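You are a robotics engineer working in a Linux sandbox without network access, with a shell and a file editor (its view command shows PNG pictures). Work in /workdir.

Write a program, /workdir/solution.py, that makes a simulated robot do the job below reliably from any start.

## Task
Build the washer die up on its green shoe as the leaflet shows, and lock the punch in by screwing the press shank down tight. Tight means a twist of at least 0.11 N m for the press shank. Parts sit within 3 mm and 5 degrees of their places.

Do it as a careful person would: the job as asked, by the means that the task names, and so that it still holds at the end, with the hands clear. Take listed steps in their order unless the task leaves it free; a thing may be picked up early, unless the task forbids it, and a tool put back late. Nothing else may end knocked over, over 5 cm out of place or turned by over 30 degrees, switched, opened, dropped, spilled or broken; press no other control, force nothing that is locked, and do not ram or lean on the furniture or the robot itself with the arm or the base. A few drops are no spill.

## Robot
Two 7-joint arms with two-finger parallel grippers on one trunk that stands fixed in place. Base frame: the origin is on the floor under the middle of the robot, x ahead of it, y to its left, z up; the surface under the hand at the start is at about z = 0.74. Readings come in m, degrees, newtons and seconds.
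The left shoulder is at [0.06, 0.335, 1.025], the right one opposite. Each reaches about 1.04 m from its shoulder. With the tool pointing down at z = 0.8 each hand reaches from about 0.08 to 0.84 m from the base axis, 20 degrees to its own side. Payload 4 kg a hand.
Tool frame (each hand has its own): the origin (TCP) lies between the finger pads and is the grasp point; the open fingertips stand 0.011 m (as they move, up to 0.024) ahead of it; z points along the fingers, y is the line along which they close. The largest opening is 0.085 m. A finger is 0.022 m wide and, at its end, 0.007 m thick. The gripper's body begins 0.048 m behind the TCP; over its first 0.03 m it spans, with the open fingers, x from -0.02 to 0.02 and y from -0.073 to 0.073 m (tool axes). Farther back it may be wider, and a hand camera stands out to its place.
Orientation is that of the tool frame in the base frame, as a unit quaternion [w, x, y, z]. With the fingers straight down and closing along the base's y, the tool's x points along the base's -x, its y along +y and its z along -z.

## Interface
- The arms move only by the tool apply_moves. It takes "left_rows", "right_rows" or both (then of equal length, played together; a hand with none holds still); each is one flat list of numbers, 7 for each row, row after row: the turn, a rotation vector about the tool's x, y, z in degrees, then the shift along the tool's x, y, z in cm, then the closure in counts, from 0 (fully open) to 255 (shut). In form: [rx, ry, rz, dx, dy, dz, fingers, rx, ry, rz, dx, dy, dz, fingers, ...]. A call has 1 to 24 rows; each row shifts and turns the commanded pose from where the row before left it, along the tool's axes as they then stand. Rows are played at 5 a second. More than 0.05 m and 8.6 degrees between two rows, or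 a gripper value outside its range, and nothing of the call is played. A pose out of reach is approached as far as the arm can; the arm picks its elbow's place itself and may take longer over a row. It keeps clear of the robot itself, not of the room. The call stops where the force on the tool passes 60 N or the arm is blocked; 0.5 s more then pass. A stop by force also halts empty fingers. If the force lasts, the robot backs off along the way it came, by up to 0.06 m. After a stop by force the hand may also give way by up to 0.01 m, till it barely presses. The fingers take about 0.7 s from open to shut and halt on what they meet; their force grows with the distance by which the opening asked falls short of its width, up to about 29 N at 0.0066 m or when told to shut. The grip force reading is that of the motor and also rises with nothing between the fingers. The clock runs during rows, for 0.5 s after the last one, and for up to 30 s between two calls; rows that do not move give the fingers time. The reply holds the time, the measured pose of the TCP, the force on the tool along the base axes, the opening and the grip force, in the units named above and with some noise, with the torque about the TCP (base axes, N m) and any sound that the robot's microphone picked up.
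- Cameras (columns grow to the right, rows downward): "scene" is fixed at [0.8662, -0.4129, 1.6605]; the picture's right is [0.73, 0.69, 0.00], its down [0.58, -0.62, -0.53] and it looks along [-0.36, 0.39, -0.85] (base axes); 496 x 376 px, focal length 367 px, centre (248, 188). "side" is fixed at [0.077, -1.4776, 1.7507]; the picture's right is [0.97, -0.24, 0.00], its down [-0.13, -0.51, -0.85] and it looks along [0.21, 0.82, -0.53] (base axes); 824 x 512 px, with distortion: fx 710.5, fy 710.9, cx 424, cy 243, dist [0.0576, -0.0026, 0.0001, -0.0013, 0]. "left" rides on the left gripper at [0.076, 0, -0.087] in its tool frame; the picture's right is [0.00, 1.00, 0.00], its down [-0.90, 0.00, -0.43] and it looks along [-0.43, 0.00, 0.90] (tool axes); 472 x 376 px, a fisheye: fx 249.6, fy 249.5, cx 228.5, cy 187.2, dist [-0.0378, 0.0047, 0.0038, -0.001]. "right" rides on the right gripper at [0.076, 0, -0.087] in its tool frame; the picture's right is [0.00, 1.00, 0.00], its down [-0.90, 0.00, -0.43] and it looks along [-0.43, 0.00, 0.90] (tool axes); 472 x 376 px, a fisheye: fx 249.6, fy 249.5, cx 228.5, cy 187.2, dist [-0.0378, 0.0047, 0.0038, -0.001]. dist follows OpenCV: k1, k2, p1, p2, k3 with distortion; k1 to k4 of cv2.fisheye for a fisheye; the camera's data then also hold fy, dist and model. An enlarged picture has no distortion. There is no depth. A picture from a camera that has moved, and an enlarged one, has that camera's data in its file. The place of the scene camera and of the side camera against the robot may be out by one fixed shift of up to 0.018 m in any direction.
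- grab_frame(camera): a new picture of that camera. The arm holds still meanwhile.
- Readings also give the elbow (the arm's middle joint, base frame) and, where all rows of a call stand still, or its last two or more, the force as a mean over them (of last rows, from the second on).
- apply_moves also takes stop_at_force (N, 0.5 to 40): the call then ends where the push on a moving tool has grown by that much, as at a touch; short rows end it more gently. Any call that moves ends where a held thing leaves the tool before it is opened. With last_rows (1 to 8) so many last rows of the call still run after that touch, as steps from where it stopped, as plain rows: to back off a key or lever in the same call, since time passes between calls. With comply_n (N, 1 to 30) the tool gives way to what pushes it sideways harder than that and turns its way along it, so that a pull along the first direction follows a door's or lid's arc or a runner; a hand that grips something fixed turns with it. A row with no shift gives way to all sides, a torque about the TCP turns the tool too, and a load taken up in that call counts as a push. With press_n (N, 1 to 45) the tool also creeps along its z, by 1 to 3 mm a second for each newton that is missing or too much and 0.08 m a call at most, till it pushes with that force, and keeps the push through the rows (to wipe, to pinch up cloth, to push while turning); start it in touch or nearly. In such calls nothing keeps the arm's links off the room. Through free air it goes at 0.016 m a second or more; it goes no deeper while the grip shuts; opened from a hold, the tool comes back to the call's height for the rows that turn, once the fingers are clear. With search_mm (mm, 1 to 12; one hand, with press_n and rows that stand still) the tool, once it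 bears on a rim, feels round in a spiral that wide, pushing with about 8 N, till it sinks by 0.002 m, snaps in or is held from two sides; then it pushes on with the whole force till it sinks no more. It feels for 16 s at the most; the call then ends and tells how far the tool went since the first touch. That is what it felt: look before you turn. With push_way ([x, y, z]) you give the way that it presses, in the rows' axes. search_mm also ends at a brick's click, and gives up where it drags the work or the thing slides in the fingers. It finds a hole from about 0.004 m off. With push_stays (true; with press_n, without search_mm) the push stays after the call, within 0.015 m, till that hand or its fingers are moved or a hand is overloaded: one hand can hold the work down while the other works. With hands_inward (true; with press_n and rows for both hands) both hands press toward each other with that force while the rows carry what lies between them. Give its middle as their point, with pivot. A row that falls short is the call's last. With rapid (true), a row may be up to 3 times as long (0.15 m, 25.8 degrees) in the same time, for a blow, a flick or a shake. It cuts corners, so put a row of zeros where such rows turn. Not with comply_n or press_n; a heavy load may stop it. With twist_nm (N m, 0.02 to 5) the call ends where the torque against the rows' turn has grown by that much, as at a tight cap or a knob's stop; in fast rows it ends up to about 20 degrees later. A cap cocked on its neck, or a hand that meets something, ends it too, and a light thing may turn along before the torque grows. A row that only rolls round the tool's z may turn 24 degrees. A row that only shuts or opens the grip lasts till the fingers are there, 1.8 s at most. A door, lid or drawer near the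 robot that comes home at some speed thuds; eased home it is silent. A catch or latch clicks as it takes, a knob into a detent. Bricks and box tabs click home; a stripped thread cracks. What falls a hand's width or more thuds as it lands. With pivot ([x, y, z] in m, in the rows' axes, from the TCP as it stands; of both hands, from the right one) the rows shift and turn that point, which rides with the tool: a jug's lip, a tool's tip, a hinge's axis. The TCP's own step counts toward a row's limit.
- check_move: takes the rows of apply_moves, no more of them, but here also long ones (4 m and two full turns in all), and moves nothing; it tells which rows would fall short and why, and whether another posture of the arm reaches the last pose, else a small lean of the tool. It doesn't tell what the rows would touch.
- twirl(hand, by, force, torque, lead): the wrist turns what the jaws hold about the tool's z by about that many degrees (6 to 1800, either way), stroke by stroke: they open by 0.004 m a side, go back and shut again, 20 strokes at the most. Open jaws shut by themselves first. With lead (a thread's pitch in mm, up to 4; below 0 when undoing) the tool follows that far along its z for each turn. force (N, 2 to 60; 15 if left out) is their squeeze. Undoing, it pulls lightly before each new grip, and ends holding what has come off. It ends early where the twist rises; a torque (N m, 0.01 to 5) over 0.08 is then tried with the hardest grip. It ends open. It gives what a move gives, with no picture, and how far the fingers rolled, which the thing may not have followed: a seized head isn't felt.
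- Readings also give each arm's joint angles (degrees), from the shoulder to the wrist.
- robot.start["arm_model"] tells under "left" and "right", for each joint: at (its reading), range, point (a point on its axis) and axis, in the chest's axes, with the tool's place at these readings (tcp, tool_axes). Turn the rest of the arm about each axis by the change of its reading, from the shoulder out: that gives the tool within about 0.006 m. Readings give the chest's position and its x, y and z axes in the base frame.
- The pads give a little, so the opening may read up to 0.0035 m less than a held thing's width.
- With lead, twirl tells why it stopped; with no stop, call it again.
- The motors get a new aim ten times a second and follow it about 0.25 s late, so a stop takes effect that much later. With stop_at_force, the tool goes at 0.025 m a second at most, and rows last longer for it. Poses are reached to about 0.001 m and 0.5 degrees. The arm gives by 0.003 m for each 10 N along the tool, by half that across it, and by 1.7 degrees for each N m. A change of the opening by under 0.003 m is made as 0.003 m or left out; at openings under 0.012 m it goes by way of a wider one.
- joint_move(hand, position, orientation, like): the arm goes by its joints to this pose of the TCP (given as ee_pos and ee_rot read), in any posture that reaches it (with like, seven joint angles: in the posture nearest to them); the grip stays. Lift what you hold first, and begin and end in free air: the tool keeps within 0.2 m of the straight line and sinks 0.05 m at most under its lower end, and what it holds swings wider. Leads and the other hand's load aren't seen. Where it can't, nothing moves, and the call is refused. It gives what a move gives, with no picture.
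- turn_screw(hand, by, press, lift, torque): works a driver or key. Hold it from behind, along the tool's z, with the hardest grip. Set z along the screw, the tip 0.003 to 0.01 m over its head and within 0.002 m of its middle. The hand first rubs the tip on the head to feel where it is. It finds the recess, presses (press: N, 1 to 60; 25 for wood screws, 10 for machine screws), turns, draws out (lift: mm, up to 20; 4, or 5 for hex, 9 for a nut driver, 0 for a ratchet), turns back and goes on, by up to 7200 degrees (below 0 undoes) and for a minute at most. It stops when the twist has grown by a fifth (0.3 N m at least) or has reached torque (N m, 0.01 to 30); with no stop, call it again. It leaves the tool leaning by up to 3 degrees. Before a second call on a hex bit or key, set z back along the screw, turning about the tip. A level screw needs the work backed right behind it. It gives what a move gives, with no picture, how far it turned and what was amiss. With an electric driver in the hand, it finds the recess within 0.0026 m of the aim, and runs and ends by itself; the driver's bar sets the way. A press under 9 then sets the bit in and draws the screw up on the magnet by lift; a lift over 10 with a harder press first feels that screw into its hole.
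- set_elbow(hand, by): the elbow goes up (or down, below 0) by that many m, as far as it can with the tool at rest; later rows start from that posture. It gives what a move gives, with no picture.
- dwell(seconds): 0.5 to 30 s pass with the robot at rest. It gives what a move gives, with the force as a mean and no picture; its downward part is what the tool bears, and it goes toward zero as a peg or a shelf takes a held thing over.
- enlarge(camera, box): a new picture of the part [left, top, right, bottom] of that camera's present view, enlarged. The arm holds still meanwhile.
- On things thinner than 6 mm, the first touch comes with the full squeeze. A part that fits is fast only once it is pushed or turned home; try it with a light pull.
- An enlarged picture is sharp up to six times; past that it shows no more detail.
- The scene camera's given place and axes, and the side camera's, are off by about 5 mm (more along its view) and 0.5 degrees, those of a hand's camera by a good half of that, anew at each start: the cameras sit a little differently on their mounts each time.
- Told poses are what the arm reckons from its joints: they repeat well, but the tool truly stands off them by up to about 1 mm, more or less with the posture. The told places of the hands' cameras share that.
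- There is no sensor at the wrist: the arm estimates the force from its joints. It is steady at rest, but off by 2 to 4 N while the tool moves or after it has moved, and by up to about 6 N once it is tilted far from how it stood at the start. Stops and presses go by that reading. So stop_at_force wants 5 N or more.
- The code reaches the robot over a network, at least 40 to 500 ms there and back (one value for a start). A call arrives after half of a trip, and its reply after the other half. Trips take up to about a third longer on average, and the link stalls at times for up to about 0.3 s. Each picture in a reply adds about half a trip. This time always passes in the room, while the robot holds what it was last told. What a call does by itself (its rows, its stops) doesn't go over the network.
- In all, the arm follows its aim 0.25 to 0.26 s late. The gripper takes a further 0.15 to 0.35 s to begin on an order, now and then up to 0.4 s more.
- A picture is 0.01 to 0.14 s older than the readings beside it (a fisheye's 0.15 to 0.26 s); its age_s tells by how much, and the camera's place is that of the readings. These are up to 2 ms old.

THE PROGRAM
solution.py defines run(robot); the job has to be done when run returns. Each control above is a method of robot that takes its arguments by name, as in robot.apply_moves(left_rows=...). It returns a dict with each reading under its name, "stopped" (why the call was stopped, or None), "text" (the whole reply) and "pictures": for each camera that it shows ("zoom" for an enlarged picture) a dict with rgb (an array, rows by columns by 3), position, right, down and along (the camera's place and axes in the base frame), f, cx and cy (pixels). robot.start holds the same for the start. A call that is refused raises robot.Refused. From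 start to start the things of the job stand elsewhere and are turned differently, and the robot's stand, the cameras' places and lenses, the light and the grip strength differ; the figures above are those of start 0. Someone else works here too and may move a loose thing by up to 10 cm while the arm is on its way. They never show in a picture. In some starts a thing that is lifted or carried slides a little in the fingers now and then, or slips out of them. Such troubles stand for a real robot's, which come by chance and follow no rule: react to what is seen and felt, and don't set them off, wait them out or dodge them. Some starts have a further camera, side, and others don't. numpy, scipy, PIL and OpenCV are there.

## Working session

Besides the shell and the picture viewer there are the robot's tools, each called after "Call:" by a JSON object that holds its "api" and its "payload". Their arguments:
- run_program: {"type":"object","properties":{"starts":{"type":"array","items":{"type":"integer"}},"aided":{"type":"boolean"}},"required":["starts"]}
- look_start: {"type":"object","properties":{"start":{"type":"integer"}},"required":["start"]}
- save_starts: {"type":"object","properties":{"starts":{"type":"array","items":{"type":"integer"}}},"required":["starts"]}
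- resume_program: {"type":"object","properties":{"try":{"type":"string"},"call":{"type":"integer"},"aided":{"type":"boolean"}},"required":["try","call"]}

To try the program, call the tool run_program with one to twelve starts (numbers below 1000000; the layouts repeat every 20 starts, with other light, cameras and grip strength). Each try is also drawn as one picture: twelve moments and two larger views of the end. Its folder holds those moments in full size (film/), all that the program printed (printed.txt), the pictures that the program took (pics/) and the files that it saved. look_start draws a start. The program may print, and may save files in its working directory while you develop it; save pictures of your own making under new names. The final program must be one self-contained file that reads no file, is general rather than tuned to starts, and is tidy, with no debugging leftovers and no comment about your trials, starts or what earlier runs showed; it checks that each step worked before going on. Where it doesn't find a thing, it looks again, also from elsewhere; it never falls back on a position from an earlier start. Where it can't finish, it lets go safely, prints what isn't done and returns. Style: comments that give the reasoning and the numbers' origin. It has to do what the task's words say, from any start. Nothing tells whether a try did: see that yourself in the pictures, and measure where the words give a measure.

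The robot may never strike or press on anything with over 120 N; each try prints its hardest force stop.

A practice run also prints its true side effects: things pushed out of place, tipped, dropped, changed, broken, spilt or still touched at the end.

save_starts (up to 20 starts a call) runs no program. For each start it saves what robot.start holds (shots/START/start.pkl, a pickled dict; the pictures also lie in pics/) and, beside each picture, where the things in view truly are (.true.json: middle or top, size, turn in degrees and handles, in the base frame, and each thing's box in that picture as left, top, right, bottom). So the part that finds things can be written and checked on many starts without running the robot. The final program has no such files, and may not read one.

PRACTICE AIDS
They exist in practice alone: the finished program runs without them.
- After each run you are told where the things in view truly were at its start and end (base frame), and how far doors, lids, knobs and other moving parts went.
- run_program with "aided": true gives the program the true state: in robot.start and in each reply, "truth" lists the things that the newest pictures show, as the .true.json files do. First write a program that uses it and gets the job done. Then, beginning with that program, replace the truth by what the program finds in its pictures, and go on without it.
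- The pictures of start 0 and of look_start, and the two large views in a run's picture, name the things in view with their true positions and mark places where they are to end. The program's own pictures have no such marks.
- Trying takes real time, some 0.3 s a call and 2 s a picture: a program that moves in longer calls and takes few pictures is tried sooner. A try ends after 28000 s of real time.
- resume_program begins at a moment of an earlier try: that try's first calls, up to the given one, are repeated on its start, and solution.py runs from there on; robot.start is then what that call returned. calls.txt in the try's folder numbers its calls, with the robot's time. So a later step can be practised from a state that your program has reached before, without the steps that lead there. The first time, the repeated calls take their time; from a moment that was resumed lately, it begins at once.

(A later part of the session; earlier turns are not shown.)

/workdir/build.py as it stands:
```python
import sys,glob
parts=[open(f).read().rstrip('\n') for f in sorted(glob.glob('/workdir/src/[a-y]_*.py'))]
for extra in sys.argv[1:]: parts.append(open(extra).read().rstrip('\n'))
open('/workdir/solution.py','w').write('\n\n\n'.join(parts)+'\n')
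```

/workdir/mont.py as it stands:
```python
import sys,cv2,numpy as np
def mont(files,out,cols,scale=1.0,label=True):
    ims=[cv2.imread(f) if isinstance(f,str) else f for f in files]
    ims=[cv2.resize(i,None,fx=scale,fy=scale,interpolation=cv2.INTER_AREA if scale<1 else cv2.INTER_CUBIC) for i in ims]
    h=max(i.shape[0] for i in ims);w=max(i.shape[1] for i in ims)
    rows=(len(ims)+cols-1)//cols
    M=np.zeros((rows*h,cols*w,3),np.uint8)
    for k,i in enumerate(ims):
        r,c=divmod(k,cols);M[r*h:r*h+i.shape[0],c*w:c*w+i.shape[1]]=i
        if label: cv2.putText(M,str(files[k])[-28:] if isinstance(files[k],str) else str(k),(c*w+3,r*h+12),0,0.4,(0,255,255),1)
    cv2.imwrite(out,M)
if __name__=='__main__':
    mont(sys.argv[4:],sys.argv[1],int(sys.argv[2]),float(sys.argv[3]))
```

```bash
cd /workdir; ls; wc -l src/*.py hooks.py dev.py build.py; cat runs/018_start0/printed.txt | cut -c1-260 | head -200
```

```text
build.py
cal.pkl
dev.py
exp.py
exp_phys.py
exp_phys2.py
exp_phys3.py
exp_phys4.py
explib.py
hooks.py
meas.py
mont.py
pics
runs
shots
showlog.py
solution.py
src
src_old
start0
t1.py
t10.py
t11.py
t12.py
t13.py
t14.py
t15.py
t16.py
t2.py
t3.py
t4.py
t5.py
t6.py
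t7.py
t8.py
t9.py
v
  171 src/a_geom.py
   76 src/b_shapes.py
  127 src/c_view.py
  262 src/d_search.py
  177 src/e_arm.py
  145 src/f_plan.py
  397 src/g_job.py
   91 hooks.py
   84 dev.py
    4 build.py
 1534 total
[   0.0] SURVEY
[  34.5]  overview shoe: [523. -50. 754.] 0.56 [790.  17. 754.] 0.23 2s
[  34.5]  overview leaflet: [809. 119. 872.] 0.52 [807. 143. 870.] 0.33 2s
[  65.7] calib(5) [524.8 -49.  740.3] yaw 90.12 score 0.72 mount [-0.4  0.8  2.3] [-0.   0.1  0.2]
[ 101.5] calib(5) [525.1 -49.  739.2] yaw 90.01 score 0.69 mount [-1.9  0.7  1.3] [ 0.1  0.4 -0.1]
[ 101.5]  overview leaflet: [810. 121. 872.] 0.56 [807. 142. 873.] 0.41 2s
[ 101.5]  overview punch plate: [ 494. -240.  775.] 0.65 2s
[ 101.5]  overview stripper plate: [ 423. -228.  769.] 0.57 [ 431. -183.  768.] 0.29 6s
[ 101.5]  overview plate holder: [ 494. -240.  763.] 0.67 [ 416. -197.  762.] 0.14 11s
[ 101.5]  overview pillar holder: [583. 232. 760.] 0.62 [693. 159. 759.] 0.38 12s
[ 101.5]  overview die spring: [656.  64. 756.] 0.73 [603. -43. 755.] 0.72 1s
[ 135.6]    check: left hand would fall short: row 1, 2, 3 (row 1: joint 4 at its end (1 is at the shoulder); short by 0.001 m and 14.0 degrees; another posture of the arm reaches the last pose) [16.6, 50.1, -28.1, 65.6, 43.2, 61.7, 107.8] [[-32.0, -6.0, -73.0
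[ 135.6]    check: left hand would fall short: row 1, 2, 3 (row 1: joint 4 at its end (1 is at the shoulder); short by 0.002 m and 8.0 degrees; another posture of the arm reaches the last pose) [16.6, 50.1, -28.1, 65.6, 43.2, 61.7, 107.8] [[-27.0, 0.0, -75.0, 
[ 135.6]    check: left hand would fall short: row 1, 2, 3 (row 1: joint 4 at its end (1 is at the shoulder); short by 0.006 m and 26.0 degrees; another posture of the arm reaches the last pose) [16.6, 50.1, -28.1, 65.6, 43.2, 61.7, 107.8] [[-34.0, -5.0, -80.0
[ 135.6]    check: left hand would fall short: row 2, 3 (row 2: joint 4, 6 at its end (1 is at the shoulder); short by 0.027 m and 80.0 degrees; another posture of the arm reaches the last pose) [16.6, 50.1, -28.1, 65.6, 43.2, 61.7, 107.8] [[-32.0, -6.0, -73.0
[ 146.0]   close(2) die spring at [656.8  63.8 754.7] tilt 0.3 score 0.78 err [-0.2  0.8 -1.3] true tilt 0 from [656.4  64.1 756.4] 0s
[ 150.8]    check: left hand would fall short: row 1, 2, 3 (row 1: joint 4 at its end (1 is at the shoulder); short by 0.005 m and 31.0 degrees; another posture of the arm reaches the last pose) [24.9, 52.0, -5.9, 56.2, -15.9, 66.5, -102.5] [[27.0, 0.0, 75.0, 
[ 150.8]    check: left hand would fall short: row 1, 2, 3 (row 1: joint 4 at its end (1 is at the shoulder); short by 0.002 m and 34.0 degrees; another posture of the arm reaches the last pose) [24.9, 52.0, -5.9, 56.2, -15.9, 66.5, -102.5] [[32.0, -6.0, 73.0,
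[ 150.8]    check: left hand would fall short: row 1, 2, 3 (row 1: joint 4 at its end (1 is at the shoulder); short by 0.003 m and 40.0 degrees; another posture of the arm reaches the last pose) [24.9, 52.0, -5.9, 56.2, -15.9, 66.5, -102.5] [[34.0, -5.0, 80.0,
[ 150.8]    check: left hand would fall short: row 1, 2, 3 (row 1: joint 4 at its end (1 is at the shoulder); short by 0.006 m and 38.0 degrees; another posture of the arm reaches the last pose) [24.9, 52.0, -5.9, 56.2, -15.9, 66.5, -102.5] [[30.0, 0.0, 81.0, 
[ 150.8]    check: left hand would fall short: row 1, 2, 3 (row 1: joint 4 at its end (1 is at the shoulder); short by 0.001 m and 29.0 degrees; another posture of the arm reaches the last pose) [24.9, 52.0, -5.9, 56.2, -15.9, 66.5, -102.5] [[29.0, -6.0, 67.0,
[ 150.8]   close(1) die spring at [602.9 -43.3 754.1] tilt 0.3 score 0.76 err [-0.1  0.7 -1.9] true tilt 0 from [602.9 -42.8 755.5] 0s
[ 150.8]  overview piercing punch: [ 684. -263.  775.] 0.54 [664. 232. 814.] 0.44 [614. 159. 816.] 0.44 6s
[ 176.4]   close(2) piercing punch at [ 683.8 -263.2  775.1] tilt 0.9 score 0.62 err [-1.2  0.8  1.1] true tilt 0 from [ 684.4 -263.2  775.2] 1s
[ 176.4]  overview guide pillar: [614. 159. 801.] 0.48 [663. 232. 800.] 0.44 [ 395. -235.  759.] 0.27 4s
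[ 193.0]   close(2) guide pillar at [615.5 159.1 800.2] tilt 1.7 score 0.70 err [ 1.5  1.1 -0.8] true tilt 0 from [614.1 158.8 801.2] 1s
[ 204.9]   close(2) guide pillar at [662.3 229.  800. ] tilt 3.7 score 0.72 err [ 0.3 -3.  -1. ] true tilt 0 from [662.5 231.5 800.2] 1s
[ 204.9]  overview press shank: [ 595. -415.  758.] 0.32 [ 601. -396.  757.] 0.15 [ 621. -403.  757.] 0.13 3s
[ 223.4]   close(2) press shank at [ 594.4 -415.3  758.5] tilt 102.8 score 0.61 err [-0.6  0.7  0.5] true tilt 103 from [ 595.1 -414.9  758.1] 1s
[ 223.4]  overview die ring: [392. 186. 749.] 0.67 [ 396. -211.  769.] 0.38 [ 387. -262.  768.] 0.36 4s
[ 238.3]   close(2) die ring at [391.6 186.6 749.8] tilt 0.8 score 0.69 err [-0.4  0.6 -0.2] true tilt 0 from [392.3 186.4 749.3] 1s
[ 244.1] PLAN die ring right final=True pitch 0 w 30 cost 2.2 pick [391.5 186.8 774.1] lean 1 [623.  61. -53.] place [525.1 -49.  790.6] lean 0 [553.  57.  65.] 1s
[ 252.7]   hover d [-0.4 -0.1  0.6] die ring at [391.3 186.4 750.3] tilt 0.5 score 0.70 err [-0.7  0.4  0.3] true tilt 0
[ 260.9]     apply_moves right [390.4 185.9 813.3] F [ 0.6  0.2 -0.8] right joints allow a turn about the tool's z of: [270.0, -140.0] stopped in row 7 (right hand): the held thing left the tool; the commanded pose is now the measured one
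[ 260.9]   picked gap 0.0 joints [ 42.  59. -36.  64.  34.  67.  49.]
Trying again: the part slipped out of the fingers.
[ 273.5]   close(2) die ring at [390.5 186.2 749.9] tilt 0.8 score 0.63 err [ 0.5  0.2 -0.1] true tilt 0 from [391.6 186.6 749.8] 1s
[ 279.0] PLAN die ring right final=True pitch 0 w 30 cost 2.2 pick [390.3 186.5 774.3] lean 1 [623.  61. -50.] place [525.1 -49.  790.6] lean 0 [553.  57.  65.] 1s
[ 286.9]   hover d [-0.7 -0.1  0.5] die ring at [389.8 186.  750.4] tilt 0.5 score 0.70 err [-0.2 -0.   0.4] true tilt 0
[ 295.2]   picked gap 30.0 joints [ 42.  58. -35.  65.  33.  66.  46.]
[ 296.7]     apply_moves right [397.4 169.9 855.2] F [ 0.   0.2 -0.5] right joints allow a turn about the tool's z of: [260.0, -150.0] stopped in row 4 (right hand): the held thing left the tool; the commanded pose is now the measured one
Trying again: the part slipped out of the fingers.
[ 309.7]   close(2) die ring at [397.6 195.4 749.9] tilt 0.3 score 0.66 err [-0.4  0.4 -0.1] true tilt 0 from [390.5 186.2 749.9] 1s
[ 315.2] PLAN die ring right final=True pitch 0 w 30 cost 2.2 pick [397.5 195.5 774.2] lean 0 [632.  62. -99.] place [525.1 -49.  790.6] lean 0 [553.  57.  65.] 1s
[ 323.4]   hover d [-0.4  0.1  0.5] die ring at [397.2 195.5 750.4] tilt 0.3 score 0.70 err [-0.8  0.5  0.4] true tilt 0
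[ 332.0]   picked gap 29.7 joints [ 41.  62. -41.  61.  39.  70.  92.]
[ 340.7]   inhand d [-0.9 -0.4 -0.7] ang [-0.   0.6  0. ] die ring at [523.8 -47.9 802.4] tilt 0.7 score 0.75 err [-0.2  1.1  0.4] true tilt 0
[ 346.4]   let go: foot [524.5 -48.9 757.7] F [-1.2 -0.9  5.6] joints [ 29.  48.  -3.  84.   3.  49. -36.]
[ 357.8]   close(2) die ring at [524.8 -48.6 767.7] tilt 0.5 score 0.70 err [-0.2  1.4  0.7] true tilt 0 from [525.  -49.  766.2] 1s
[ 365.7] PLAN guide pillar left final=True pitch 0 w 16 cost 0.0 pick [614.1 158.9 848.3] lean 2 [589.  67. 105.] place [525.1 -95.  843.3] lean 0 [647.  72.  50.] 0s
[ 372.5]   hover d [-0.7  1.1 -0.3] guide pillar at [615.1 159.6 799.9] tilt 1.6 score 0.66 err [ 1.1  1.6 -1.1] true tilt 0
[ 380.8]   picked gap 15.9 joints [ -2.  50. -40.  70.  34.  70. 110.]
[ 385.9]   inhand d [ 2.5 -0.1 -1.4] ang [-0.1  1.6 -0. ] guide pillar at [525.9 -98.5 841.8] tilt 1.3 score 0.61 err [-0.1  0.5 -0.2] true tilt 2
[ 393.2]   let go: foot [525.6 -95.1 744.7] F [-2.8  1.2  4.6] joints [ 31.  58. -29.  56.  27.  72.  52.]
[ 403.8]   close(2) guide pillar at [525.9 -94.6 795.2] tilt 1.4 score 0.78 err [ 0.9  1.4 -0.8] true tilt 0 from [525.1 -95.  795.2] 1s
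[ 403.8] PLAN guide pillar left final=True pitch 0 w 16 cost 0.0 pick [662.3 232.1 848.1] lean 4 [623.  71.  60.] place [525.1  -3.  843.3] lean 0 [590.  65.  50.] 0s
[ 410.6]   hover d [-0.2  1.2 -0.2] guide pillar at [662.1 229.7 799.8] tilt 3.2 score 0.61 err [ 0.1 -2.3 -1.2] true tilt 0
[ 418.1]   picked gap 15.6 joints [ -5.  51. -28.  61.  19.  71.  71.]
[ 423.2]   inhand d [-2.   0.  -0.3] ang [-0.2 -3.3 -0. ] guide pillar at [527.5  -1.2 840.4] tilt 3.2 score 0.60 err [-0.5  0.8 -1.6] true tilt 3
[ 428.2]     apply_moves left [526.6  -1.8 861.3] F [-0.9  0.9  0.5] left joints allow a turn about the tool's z of: [140.0, -280.0] stopped in row 8 (left hand): the force on the tool changed by as much as was asked; the commanded pose now lies on the row's l
[ 431.3]     apply_moves left [525.7  -1.9 842.5] F [1.1 0.3 0.8] left joints allow a turn about the tool's z of: [140.0, -280.0] the left tool went since the first touch: [-0.001, 0.0004, -0.0187] stopped in row 3 (left hand): it sank and bears again, or is h
[ 431.3]   let go: foot [524.9  -3.1 743.7] F [1.1 0.3 0.8] joints [ 18.  50. -31.  76.  22.  60.  59.]
[ 441.1]   close(2) guide pillar at [526.4  -1.4 795.3] tilt 2.8 score 0.73 err [ 1.4  2.6 -0.7] true tilt 0 from [525.1  -3.  795.2] 1s
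[ 445.9] PLAN stripper plate right final=True pitch 0 w 39.6 cost 0.6 pick [ 422.8 -227.6  783.8] lean 0 [386.  45. -10.] place [525.1 -49.  796.5] lean 0 [553.  58. -29.] 0s
[ 451.8]   hover d [-0.  -0.4 -0.3] stripper plate at [ 422.7 -228.1  768.2] tilt 0.1 score 0.66 err [-0.3  0.9  0.2] true tilt 0
[ 459.8]   picked gap 39.9 joints [ 12.  29.  -5. 117.   4.  34.  60.]
[ 464.2]   inhand d [-1.  -0.5  0.4] ang [-0.   0.1 -0. ] stripper plate at [526.1 -49.8 878.4] tilt 0.3 score 0.65 err [-0.9  0.2  1.4] true tilt 0
[ 479.6]   let go: foot [525.4 -48.9 778. ] F [-5.6 -1.6  4.4] joints [27. 47. -7. 84.  6. 50. 54.]
[ 491.1]   close(2) stripper plate at [525.  -48.7 783. ] tilt 0.1 score 0.59 err [-1.   1.3  1. ] true tilt 0 from [525.1 -49.  781.2] 0s
[ 491.1] PLAN die spring right final=True pitch 0 w 29.4 cost 0.0 pick [603.  -43.4 773.5] lean 0 [621.  64.  81.] place [525.1 -95.  821.6] lean 0 [535.  59.  54.] 0s
[ 502.1]   hover d [-1.2  0.8  0.8] die spring at [601.8 -42.5 754.9] tilt 0.3 score 0.76 err [-1.2  1.5 -1.1] true tilt 0
[ 509.8]   picked gap 28.8 joints [ 37.  54.  20.  65. -19.  64. -46.]
[ 513.2]   inhand d [-1.3 -0.6 -0.9] ang [-0.   1.2  0. ] die spring at [525.2 -94.4 888.9] tilt 1.2 score 0.69 err [-0.8  0.6 -0.1] true tilt 0
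[ 526.5]   let go: foot [525.8 -94.7 786.9] F [-0.4 -0.9  5.1] joints [ 33.  43.  12.  87. -10.  52. -14.]
[ 536.6]   close(2) die spring at [525.3 -93.5 803.5] tilt 1.1 score 0.78 err [-0.7  1.5  0.5] true tilt 0 from [525.1 -95.  802.2] 1s
[ 542.2] PLAN die spring left final=True pitch 0 w 29.4 cost 0.0 pick [656.9  63.8 774.1] lean 0 [660.  71. -19.] place [525.1  -3.  821.6] lean 0 [585.  63. -64.] 0s
[ 549.9]   hover d [-0.5 -0.  -0.1] die spring at [656.4  63.8 754.6] tilt 0.5 score 0.77 err [-0.6  0.8 -1.4] true tilt 0
[ 557.9]   picked gap 29.7 joints [23. 60. -3. 51.  3. 70. -2.]
[ 559.6]     apply_moves left [608.9  40.6 873.3] F [2.  0.8 0.2] left joints allow a turn about the tool's z of: [210.0, -180.0] stopped in row 5 (left hand): the held thing left the tool; the commanded pose is now the measured one
Trying again: the part slipped out of the fingers.
[ 564.1]    check: left hand would fall short: row 1, 2, 3 (row 1: joint 6 at its end (1 is at the shoulder); short by 0.003 m and 15.0 degrees; another posture of the arm reaches the last pose) [22.0, 51.5, 4.5, 56.6, -23.7, 77.2, -72.7] [[25.0, 0.0, 69.0, 1.
[ 564.1]    check: left hand would fall short: row 1, 2, 3 (row 1: joint 6 at its end (1 is at the shoulder); short by 0.002 m and 7.0 degrees; another posture of the arm reaches the last pose) [22.0, 51.5, 4.5, 56.6, -23.7, 77.2, -72.7] [[23.0, 0.0, 63.0, 1.0
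[ 564.1]    check: left hand would fall short: row 1, 2 (row 1: joint 6 at its end (1 is at the shoulder); short by 0.007 m and 25.0 degrees; another posture of the arm reaches the last pose) [22.0, 51.5, 4.5, 56.6, -23.7, 77.2, -72.7] [[31.0, 0.0, 85.0, 2.0, 
[ 564.1]    check: left hand would fall short: row 1, 2, 3 (row 1: joint 6 at its end (1 is at the shoulder); short by 0.004 m and 23.0 degrees; another posture of the arm reaches the last pose) [22.0, 51.5, 4.5, 56.6, -23.7, 77.2, -72.7] [[27.0, 0.0, 75.0, 1.
[ 569.9]   close(2) die spring at [609.6  39.9 755.9] tilt 2.8 score 0.02 err [-53.4  18.9   0.9] true tilt 90 from [608.8  40.6 756.1] 0s
[ 569.9] SURVEY
[ 611.3]  overview die spring: [663.  22. 756.] 0.45 [676.   6. 755.] 0.17 1s
[ 621.1]    check: left hand would fall short: row 1, 2, 3 (row 1: joint 4 at its end (1 is at the shoulder); short by 0.002 m and 28.0 degrees; another posture of the arm reaches the last pose) [14.6, 59.3, -49.1, 56.6, 61.6, 74.8, 101.0] [[-32.0, -6.0, -73.0
[ 621.1]    check: left hand would fall short: row 1, 2, 3 (row 1: joint 4 at its end (1 is at the shoulder); short by 0.007 m and 40.0 degrees; another posture of the arm reaches the last pose) [14.6, 59.3, -49.1, 56.6, 61.6, 74.8, 101.0] [[-34.0, -5.0, -80.0
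[ 621.1]    check: left hand would fall short: row 1, 2, 3 (row 1: joint 4 at its end (1 is at the shoulder); short by 0.006 m and 21.0 degrees; another posture of the arm reaches the last pose) [14.6, 59.3, -49.1, 56.6, 61.6, 74.8, 101.0] [[-32.0, -6.0, -73.0
[ 621.1]    check: left hand would fall short: row 2, 3 (row 2: joint 4, 5, 6 at its end (1 is at the shoulder); short by 0.036 m and 73.0 degrees; another posture of the arm reaches the last pose) [14.6, 59.3, -49.1, 56.6, 61.6, 74.8, 101.0] [[-27.0, 0.0, -75
[ 627.6]   close(2) die spring at [662.9  21.4 754.1] tilt 90.1 score 0.58 err [-0.1  0.4 -0.9] true tilt 90 from [662.5  22.1 755.9] 1s
[ 632.7] PLAN die spring right final=False pitch -40 w 29.4 cost 1.6 pick [668.    6.9 768.5] lean 50 [ 700.   74. -104.] place [377.3 -29.2 771.4] lean 40 [566.  83. -15.] 1s
[ 640.1]   hover d [-0.1  0.7  0.1] die spring at [662.8  22.  754.3] tilt 89.6 score 0.68 err [-0.2  1.  -0.7] true tilt 90
[ 648.3]   picked gap 29.1 joints [ -3.  84. -56.  36.   6.  76.  96.]
[ 654.8]   inhand d [ 0.1 -0.4 -0.1] ang [ 0.3 -0.2 -0.2] die spring at [382.5 -40.9 780.3] tilt 0.4 score 0.77 err [-0.5  0.1  0.3] true tilt 1
[ 659.8]     apply_moves right [379.8 -26.5 771.7] F [-0.8  0.1  3.1] right joints allow a turn about the tool's z of: [270.0, -170.0] stopped in row 8 (right hand): the force on the tool changed by as much as was asked; the commanded pose now lies on the row'
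[ 659.8]   let go: foot [383.1 -40.2 740.3] F [-0.8  0.1  3.1] joints [ 51.  60. -19.  81.  41.  80.  17.]
[ 673.2]   close(2) die spring at [383.1 -39.2 756.5] tilt 0.6 score 0.79 err [-0.9  0.8  0.5] true tilt 0 from [381.1 -43.  756. ] 1s
[ 679.9] PLAN die spring left final=True pitch 0 w 29.4 cost 0.0 pick [383.3 -39.4 775.9] lean 1 [502.  48. -36.] place [525.1  -3.  821.6] lean 0 [585.  63. -64.] 0s
[ 687.9]   hover d [ 0.4  0.  -0.5] die spring at [383.6 -39.3 756. ] tilt 1.1 score 0.73 err [-0.4  0.7  0. ] true tilt 0
[ 695.5]   picked gap 29.1 joints [ 39.  42. -15.  94.  13.  48. -17.]
[ 699.4]   inhand d [-1.4 -0.5  1.8] ang [-0.1  2.  -0. ] die spring at [524.   -3.2 886. ] tilt 1.9 score 0.68 err [-1.   0.8 -1. ] true tilt 1
[ 712.5]   let go: foot [526.4  -3.8 785.8] F [-3.5  1.4  4.5] joints [ 33.  49.  -4.  73.   2.  59. -40.]
[ 724.0]   close(2) die spring at [526.2  -3.8 802.2] tilt 1.1 score 0.75 err [ 0.2  0.2 -0.8] true tilt 0 from [525.1  -3.  802.2] 1s
[ 731.9] PLAN punch plate right final=True pitch 0 w 43.8 cost 0.6 pick [ 494.  -240.5  785. ] lean 0 [451.  51. -23.] place [525.1 -49.  838.9] lean 0 [561.  63. -32.] 0s
[ 737.8]   hover d [-0.1  0.1 -0.5] punch plate at [ 493.8 -240.4  774.8] tilt 0.5 score 0.61 err [-0.2  0.6  0.8] true tilt 0
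[ 746.0]   picked gap 44.1 joints [  7.  34.  -7. 105.   6.  40.  64.]
[ 750.3]   inhand d [-0.2 -0.2  1. ] ang [0.1 0.  0.1] punch plate at [524.1 -49.3 882.6] tilt 0.2 score 0.57 err [0.1 0.7 0.6] true tilt 0
[ 758.7]   let go: foot [525.4 -49.4 819.5] F [-0.2 -2.6  2.8] joints [26. 43. -9. 83.  8. 54. 53.]
[ 769.1]   close(2) punch plate at [525.5 -49.  830.7] tilt 1.8 score 0.53 err [-0.5  1.   0.7] true tilt 0 from [525.1 -49.  829.2] 1s
[ 769.1] PLAN piercing punch right final=True pitch 0 w 18 cost 2.2 pick [ 684.5 -263.2  824.7] lean 1 [644.  74.  34.] place [525.1 -49.  866.3] lean 0 [568.  66. -14.] 1s
[ 779.0]   hover d [ 1.4 -0.1  0.2] piercing punch at [ 684.6 -263.3  775.3] tilt 0.1 score 0.66 err [-0.4  0.7  1.3] true tilt 0
[ 786.7]   picked gap 17.7 joints [ 12.  52.  15.  59. -12.  70.  -6.]
[ 791.5]   inhand d [ 0.9 -0.9  0.5] ang [ 0.6 -0.2  0. ] piercing punch at [523.6 -47.9 900.4] tilt 0.5 score 0.68 err [-0.4  1.1  1.4] true tilt 1
[ 804.8]     apply_moves right [525.1 -49.9 868.7] F [-0.5  0.9  2.1] right joints allow a turn about the tool's z of: [260.0, -170.0] stopped in row 20 (right hand): the force on the tool changed by as much as was asked; the commanded pose now lies on the row
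[ 804.8]   let go: foot [525.3 -48.5 784.1] F [-0.5  0.9  2.1] joints [29. 40. -3. 82.  3. 57. 38.]
[ 816.1]   close(2) piercing punch at [525.3 -48.1 818.2] tilt 1.7 score 0.68 err [-0.7  1.9  0.2] true tilt 0 from [525.1 -49.  816.7] 1s
[ 816.1] PLAN press shank right final=False pitch -50 w 35.6 cost 0.6 pick [ 590.7 -426.3  768.2] lean 53 [ 562.   54. -123.] place [ 457.9 -491.4  774.2] lean 50 [350.  88.  -7.] 2s
[ 826.4]   hover d [ 0.4 -0.5 -0.1] press shank at [ 594.8 -415.8  758.3] tilt 103.0 score 0.67 err [-0.2  0.2  0.3] true tilt 103
[ 834.6]   picked gap 35.7 joints [-48.  62. -22.  81. -35.  61. 130.]
[ 840.5]   inhand d [-1.9 -0.3  1.4] ang [-0.2  0.2  0.3] press shank at [ 462.1 -505.5  791.6] tilt 0.5 score 0.65 err [0.1 0.5 0.6] true tilt 1
[ 846.0]   let go: foot [ 462.1 -503.9  740.3] F [-0.1  0.1  4.4] joints [ 47.  65.  51. 127.  56.   7.  31.]
[ 863.2]     joint_move right [ 380.4 -430.  1070.3] F [-0.5  0.1  1.1] 
[ 863.2]    check: right hand would fall short: row 4 (row 4: joint 1, 7 at its end (1 is at the shoulder); short by 0.009 m and 10.0 degrees; another posture of the arm reaches the last pose) [53.7, 18.0, 42.8, 117.7, 47.1, 57.0, 63.4] [[-0.0, -0.0, -82.0, -4
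[ 880.1]   close(2) press shank at [ 461.8 -503.5  765.2] tilt 0.2 score 0.67 err [-0.2  0.5  0.2] true tilt 0 from [ 461.1 -503.   765. ] 1s
[ 880.1] PLAN press shank right final=True pitch 0 w 35.6 cost 0.0 pick [ 461.9 -503.5  777. ] lean 0 [442.  50.  86.] place [525.1 -49.  873. ] lean 0 [570.  67.  15.] 0s
[ 888.5]   hover d [ 0.1  0.2 -0.1] press shank at [ 461.9 -503.3  765.2] tilt 0.1 score 0.64 err [-0.1  0.7  0.2] true tilt 0
[ 896.7]   picked gap 34.8 joints [-162.  -61. -101.  105.  -63.   73.   16.]
Trying again: the arm fell short.
[ 906.7]   inhand d [ 3.8 -0.5  0.3] ang [ 0.1 -0.5  0. ] press shank at [383.4 159.2 790.2] tilt 0.6 score 0.73 err [-0.6  0.2  1.2] true tilt 0
[ 912.4]   let go: foot [381.4 157.3 741. ] F [-0.4  0.2  5.1] joints [ -98.  -65. -120.   75.  -57.   70.   26.]
[ 926.7]     joint_move right [ 379.9 -430.1 1070.1] F [1.  1.3 0.6] 
[ 935.3]   close(2) press shank at [382.1 157.4 764.6] tilt 0.3 score 0.69 err [ 0.1  0.4 -0.4] true tilt 0 from [381.1 157.  765. ] 1s
[ 940.0] PLAN press shank right final=True pitch 0 w 35.6 cost 0.0 pick [382.1 157.4 776.4] lean 0 [591.  56. -21.] place [525.1 -49.  873. ] lean 0 [570.  67.  15.] 0s
[ 952.4]   hover d [-0.8 -0.4  0.4] press shank at [381.3 157.1 765. ] tilt 0.1 score 0.65 err [-0.7  0.1  0. ] true tilt 0
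[ 960.0]   picked gap 35.7 joints [-112.  -52. -152.   73.  -25.   61.   58.]
[ 964.6]   inhand d [-0.3 -0.5 -0. ] ang [ 0.2 -1.1  0. ] press shank at [525.4 -49.  903. ] tilt 1.0 score 0.68 err [-0.6  1.   1. ] true tilt 0
[ 971.5]   let go: foot [526.8 -48.7 838.7] F [-2.7 -0.6  5.1] joints [-129.  -46. -138.   80.  -32.   65.   37.]
[ 986.6]     joint_move right [ 379.9 -430.2 1069.6] F [ 0.9  0.6 -1.6] 
[1002.1]   close(2) press shank at [525.2 -49.4 862.5] tilt 0.1 score 0.67 err [-0.8  0.6  0.5] true tilt 0 from [525.1 -49.  861.2] 0s
[1061.6]     twirl right [525.6 -48.6 871.8] F [-0.1 -1.1 -1. ] fingers rolled: 720.0 strokes: 5
[1121.9]     twirl right [525.1 -49.3 869.7] F [ 1.5  0.5 -1. ] fingers rolled: 720.0 strokes: 5
[1144.2]     twirl right [524.8 -49.2 870.3] F [-0.5  0.1 -0.7] fingers rolled: 9.0 strokes: 2 stopped: the twist at the wrist rose to the torque asked for
[1144.2]   let go: foot None F [-0.5  0.1 -0.7] joints [-119.  -57. -111.   79.  -53.   79.   35.]
[1154.5]   close(2) press shank at [524.8 -48.7 856.5] tilt 0.1 score 0.65 err [-0.2  0.3  0.5] true tilt 0 from [525.1 -49.  861.2] 0s
The washer die is built up and its press shank is tight.
[1176.9]     joint_move right [ 379.7 -429.9 1070. ] F [ 0.6 -0.8 -0.3] 
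END t=1177 cpu=99
```

```bash
cd /workdir; cat src/a_geom.py src/b_shapes.py
```

```text
import collections
import contextlib
import functools
import itertools

import cv2
import numpy as np
from scipy.linalg import block_diag
from scipy.spatial.transform import Rotation

# ---------------------------------------------------------------- geometry

EX, EY, EZ = np.eye(3)


def unit(v):
    return v / np.maximum(np.linalg.norm(v, axis=-1, keepdims=True), 1e-12)


def turn(axis, degrees):
    return Rotation.from_rotvec(np.radians(degrees) * unit(np.asarray(axis, float))).as_matrix()


def pose(R=np.eye(3), p=(0, 0, 0)):
    T = np.eye(4)
    T[:3, :3], T[:3, 3] = R, p
    return T


def inverse(T):
    return pose(T[:3, :3].T, -T[:3, :3].T @ T[:3, 3])


def apply(T, points):
    return np.asarray(points, float) @ T[:3, :3].T + T[:3, 3]


def shifted(T, by):
    return pose(T[:3, :3], T[:3, 3] + by)


def nudged(T, step):
    """T moved by step[:3] and turned about its own origin by the rotation vector step[3:]."""
    return pose(Rotation.from_rotvec(step[3:]).as_matrix() @ T[:3, :3], T[:3, 3] + step[:3])


def angle(a, b):
    return np.degrees(np.arccos(np.clip((unit(a) * unit(b)).sum(-1), -1, 1)))


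def swing(a, b):
    """The shortest rotation that takes the direction a to b."""
    axis = np.cross(a, b)
    if np.linalg.norm(axis) < 1e-9:
        axis = np.cross(a, EX if abs(a[0]) < 0.9 else EY)
    return turn(axis, angle(a, b))


def yaw_of(T):
    return np.degrees(np.arctan2(T[1, 0], T[0, 0]))


class Shape:
    """A rigid thing: the edges that a camera sees of it, and the solids that it fills.

    boxes:   (x0, x1, y0, y1, z0, z1); their edges are outlines, too
    profile: (radius, z) corners of a turned outline about the z axis, from the bottom up
    rims:    (x, y, z, radius, face z) further circles; a rim shows where its face does
    lines:   further straight edges, as pairs of points
    bulk:    boxes that take up room but give no edges
    colour:  what the points of swatch (inside the thing) look like in a picture
    """

    def __init__(self, name, boxes=(), profile=(), rims=(), lines=(), bulk=(), step=1.5, colour=None, swatch=()):
        self.name, self.profile, self.step = name, np.array(profile, float).reshape(-1, 2), step
        self.colour, self.swatch = colour, np.array(swatch, float)
        self.boxes = np.array(list(boxes) + list(bulk), float).reshape(-1, 3, 2)
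        self.barrels = [(*a, *b) for a, b in zip(profile, profile[1:]) if b[1] > a[1]]
        lines = list(lines)
        for box in self.boxes[:len(boxes)]:
            corners = list(itertools.product(*box))
            lines += [(a, b) for a, b in itertools.combinations(corners, 2)
                      if np.count_nonzero(np.subtract(a, b)) == 1]
        points, tangents, probes = [], [], []
        for a, b in np.array(lines, float).reshape(-1, 2, 3):
            n = max(1, round(np.linalg.norm(b - a) / step / 1.5))
            points.append(a + np.outer((np.arange(n) + 0.5) / n, b - a))
            tangents.append(np.tile(unit(b - a), (n, 1)))
            probes.append(points[-1])
        for x, y, z, r, face in [(0, 0, z, r, z) for r, z in profile] + list(rims):
            t = np.linspace(0, 2 * np.pi, max(16, round(2 * np.pi * r / step)), endpoint=False)
            points.append(np.c_[x + r * np.cos(t), y + r * np.sin(t), np.full(len(t), z)])
            tangents.append(np.c_[-np.sin(t), np.cos(t), 0 * t])
            probes.append(points[-1] + (face - z) * EZ)
        self.points, self.tangents, self.probes = (np.vstack(v) for v in (points, tangents, probes))
        self.middle = (self.points.min(0) + self.points.max(0)) / 2
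        self.radius = np.linalg.norm(self.points - self.middle, axis=1).max()
        self.height = self.points[:, 2].max()

    def hides(self, eye, points, margin=-0.15):
        """Which points lie behind this shape as seen from eye (all in the shape's frame)."""
        ray = points - eye
        ray[np.abs(ray) < 1e-9] = 1e-9
        hidden = np.zeros(len(points), bool)
        for box in self.boxes:
            t0, t1 = (box[:, 0] - margin - eye) / ray, (box[:, 1] + margin - eye) / ray
            enter, leave = np.minimum(t0, t1).max(1), np.maximum(t0, t1).min(1)
            hidden |= np.maximum(enter, 0) < np.minimum(leave, 1)
        if self.barrels:
            r0, z0, r1, z1 = np.array(self.barrels).T[:, :, None]
            a, b = ray[:, 0] ** 2 + ray[:, 1] ** 2, ray[:, :2] @ eye[:2]
            root = np.sqrt(np.maximum(b * b - a * (eye[:2] @ eye[:2] - (np.minimum(r0, r1) + margin) ** 2), 0))
            t0, t1 = (z0 - margin - eye[2]) / ray[:, 2], (z1 + margin - eye[2]) / ray[:, 2]
            enter = np.maximum((-b - root) / a, np.minimum(t0, t1))
            leave = np.minimum((-b + root) / a, np.maximum(t0, t1))
            hidden |= (np.maximum(enter, 0) < np.minimum(leave, 1)).any(0)
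        return hidden

    def outline(self, eye):
        """Points and tangents of the edges and silhouettes that show from eye."""
        points, tangents, probes = [self.points], [self.tangents], [self.probes]
        off, bearing = np.hypot(*eye[:2]), np.arctan2(eye[1], eye[0])
        for r0, z0, r1, z1 in self.barrels:
            if r0 == r1 and z1 - z0 > 3 and off > r0:
                z = np.arange(z0 + 1, z1 - 0.5, self.step)
                for t in bearing + np.arccos(r0 / off) * np.array([-1, 1]):
                    points.append(np.outer(z, EZ) + [r0 * np.cos(t), r0 * np.sin(t), 0])
                    tangents.append(np.tile(EZ, (len(z), 1)))
                    probes.append(points[-1])
        shows = ~self.hides(eye, np.vstack(probes))
        return np.vstack(points)[shows], np.vstack(tangents)[shows]

    def distance(self, points):
        """Signed distance of points (in the shape's frame) from its solids."""
        overs = [np.abs(points - box.mean(1)) - (box[:, 1] - box[:, 0]) / 2 for box in self.boxes]
        off = np.hypot(points[..., 0], points[..., 1])
        overs += [np.stack([off - max(r0, r1), np.abs(points[..., 2] - (z0 + z1) / 2) - (z1 - z0) / 2], -1)
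                  for r0, z0, r1, z1 in self.barrels]
        return np.min([np.linalg.norm(np.maximum(o, 0), axis=-1) + np.minimum(o.max(-1), 0) for o in overs], 0)


class Thing:
    """A shape at a pose in the base frame."""

    def __init__(self, shape, T, score=1.0):
        self.shape, self.T, self.score = shape, T, score

    @property
    def centre(self):
        return apply(self.T, self.shape.middle)

    @property
    def axis(self):
        return self.T[:3, 2]

    def points(self):
        return apply(self.T, self.shape.points)

    def distance(self, points):
        return self.shape.distance(apply(inverse(self.T), points))

    def differs(self, other):
        """Roughly how far this thing's outline lies from that of another of its kind, in mm."""
        mine, theirs = (t.points()[::len(t.shape.points) // 60 + 1] for t in (self, other))
        return np.linalg.norm(mine[:, None] - theirs, axis=2).min(1).max()

    def hides(self, eye, points, margin):
        back = inverse(self.T)
        return self.shape.hides(apply(back, eye), apply(back, points), margin)


# ---------------------------------------------------------------- the things of the job
# Sizes in mm, measured in close-up pictures. Origins lie in the middle of the underside.

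TABLE_Z = 740.0
PILLAR_X = 46.0         # pillar holes, either side of the die's middle
SHOE_TOP = 26.0


def bore(x, y, z, radius, chamfer):
    """The two rims of a chamfered hole in a face that looks up."""
    return [(x, y, z, radius + chamfer, z), (x, y, z - chamfer, radius, z)]


def circle(radius, z, n=8):
    t = np.arange(n) * 2 * np.pi / n
    return np.c_[radius * np.cos(t), radius * np.sin(t), np.full(n, float(z))]


def lattice(xs, ys, zs):
    return np.array(list(itertools.product(xs, ys, zs)), float)


SHOE = Shape("shoe", boxes=[(-72, 72, -42, 42, 0, SHOE_TOP), (-95.7, 95.7, -29.7, 29.7, 0, 10)],
             rims=bore(0, 0, SHOE_TOP, 15.25, 1.25) + bore(-PILLAR_X, 0, SHOE_TOP, 8.1, 1.3)
             + bore(PILLAR_X, 0, SHOE_TOP, 8.1, 1.3),
             bulk=[(76, 92, -8, 8, 10, 17), (-92, -76, -8, 8, 10, 17)],      # the bolts that fix it
             step=2, colour="green", swatch=lattice((-55, -20, 20, 55), (-28, 28), [SHOE_TOP]))
RING = Shape("die ring", profile=[(14, 0), (15, 1), (15, 19), (14, 20)],
             rims=[(0, 0, 0, 6.5, 0), (0, 0, 20, 6.5, 20)], colour="steel", swatch=circle(10, 10))
PILLAR = Shape("guide pillar", profile=[(6.5, 0), (8, 1.5), (8, 100.5), (6.5, 102)],
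               colour="steel", swatch=lattice([0], [0], (4, 25, 77, 98)))
STRIPPER = Shape("stripper plate", boxes=[(-63.7, 63.7, -19.8, 19.8, 0, 10)],
                 rims=bore(0, 0, 10, 6.8, 1.3) + bore(-PILLAR_X, 0, 10, 8.4, 1.3) + bore(PILLAR_X, 0, 10, 8.4, 1.3),
                 colour="black", swatch=lattice((-55, -22, 22, 55), (-13, 13), [9]))
SPRING = Shape("die spring", profile=[(14.7, 0), (14.7, 32)], rims=[(0, 0, 0, 8.9, 0), (0, 0, 32, 8.9, 32)],
               colour="red", swatch=circle(11.5, 16))
PLATE = Shape("punch plate", boxes=[(-66, 66, -21.9, 21.9, 0, 12)], profile=[(12, 12), (12, 20.5), (10.6, 22)],
              rims=bore(0, 0, 22, 6.6, 1.25) + [(x, 0, z, 8.5, z) for x in (-PILLAR_X, PILLAR_X) for z in (0, 12)],
              colour="blue", swatch=lattice((-58, -28, 28, 58), (-15, 15), [11]))
PUNCH = Shape("piercing punch", profile=[(5.6, 0), (6.35, 0.8), (6.35, 58.7), (9, 58.7), (9, 67.6), (7.6, 69)],
              colour="steel", swatch=lattice([0], [0], (30, 55, 62, 67)))
SHANK = Shape("press shank", profile=[(17.8, 0), (17.8, 25), (16.8, 26), (12.5, 26), (12.5, 31), (10.4, 33),
                                      (10.4, 37), (12.5, 40), (12.5, 48), (10.5, 50)],
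              rims=[(0, 0, 0, 14.2, 0), (0, 0, 1.2, 13, 0)], colour="black", swatch=circle(14, 12))
PILLAR_HOLDER = Shape("pillar holder", boxes=[(-66, 66, -92, 92, 0, 14), (-66, 66, 40, 92, 14, 40)],
                      rims=[(x, 66, 40, 9.3, 40) for x in (-44, 44)], step=3,
                      colour="wood", swatch=lattice((-45, 0, 45), (-70, -20, 66), [14]))
PLATE_HOLDER = Shape("plate holder", boxes=[(-74, 74, -104, 104, 0, 14), (-74, 0, 52, 104, 14, 44),
                                            (-28, -20, -96, 42, 14, 23), (20, 28, -96, 42, 14, 23)],
                     rims=[(-37.5, 80, 44, 7.2, 44)], step=3,
                     colour="wood", swatch=[(-55, 65, 44), (-15, 92, 44), (20, 90, 14), (55, 60, 14), (55, 92, 14)])
# The leaflet's board (z along it, its print facing -y) with its ruled lines and its plan of the die.
LEAFLET = Shape("leaflet", boxes=[(-210, 210, 0, 3, 0, 292)], bulk=[(-210, 210, 0, 85, 0, 200)],
                lines=[((-200, 0, z), (200, 0, z)) for z in (8, 100, 188)]
                + [((x, 0, z), (x, 0, 276)) for x, z in ((-200, 8), (-100, 100), (0, 8), (100, 100), (200, 8))]
                + [((40, 0, z), (157, 0, z)) for z in (13, 84)] + [((x, 0, 24), (x, 0, 73)) for x in (22, 176)],
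                step=4, colour="green", swatch=lattice((60, 100, 140), [0], (21, 76)))
LEAFLET_LEAN = 25.0

# Ends alike: these parts fit either way up.
REVERSIBLE = (RING, PILLAR, SPRING, STRIPPER)
FLAT_TOPPED = (SHOE, PILLAR_HOLDER, PLATE_HOLDER, STRIPPER, PLATE)
# The round parts, with the tilt at which they lie on their side (the shank rests on its nut and its stem).
LYING = {RING: 90, PILLAR: 90, SPRING: 90, PUNCH: 87, SHANK: 103}

# Where parts may be pinched: height over the foot, and width there. The first serves for fitting the part.
GRIPS = {RING: [(15, 30)], PILLAR: [(85, 16), (51, 16)], STRIPPER: [(5, 39.6)], SPRING: [(22, 29.4)],
         PLATE: [(6, 43.8)], PUNCH: [(64, 18), (38, 12.7)], SHANK: [(24, 35.6), (16, 35.6)]}

# The leaflet's steps. x is along the shoe; over the shoe's underside, the part's foot ends at foot and meets
# its hole or its pillar at mouth. The heights add up from the parts' sizes and the holes' depths.
Seat = collections.namedtuple("Seat", "shape x foot mouth")
SEATS = [Seat(RING, 0, 17, 26), Seat(PILLAR, -PILLAR_X, 5, 26), Seat(PILLAR, PILLAR_X, 5, 26),
         Seat(STRIPPER, 0, 37, 107), Seat(SPRING, -PILLAR_X, 47, 107), Seat(SPRING, PILLAR_X, 47, 107),
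         Seat(PLATE, 0, 79, 107), Seat(PUNCH, 0, 43, 101), Seat(SHANK, 0, 97, 112)]
THREAD_LENGTH, THREAD_PITCH = 6.0, 1.5      # from that seat the shank screws down on to the plate
```

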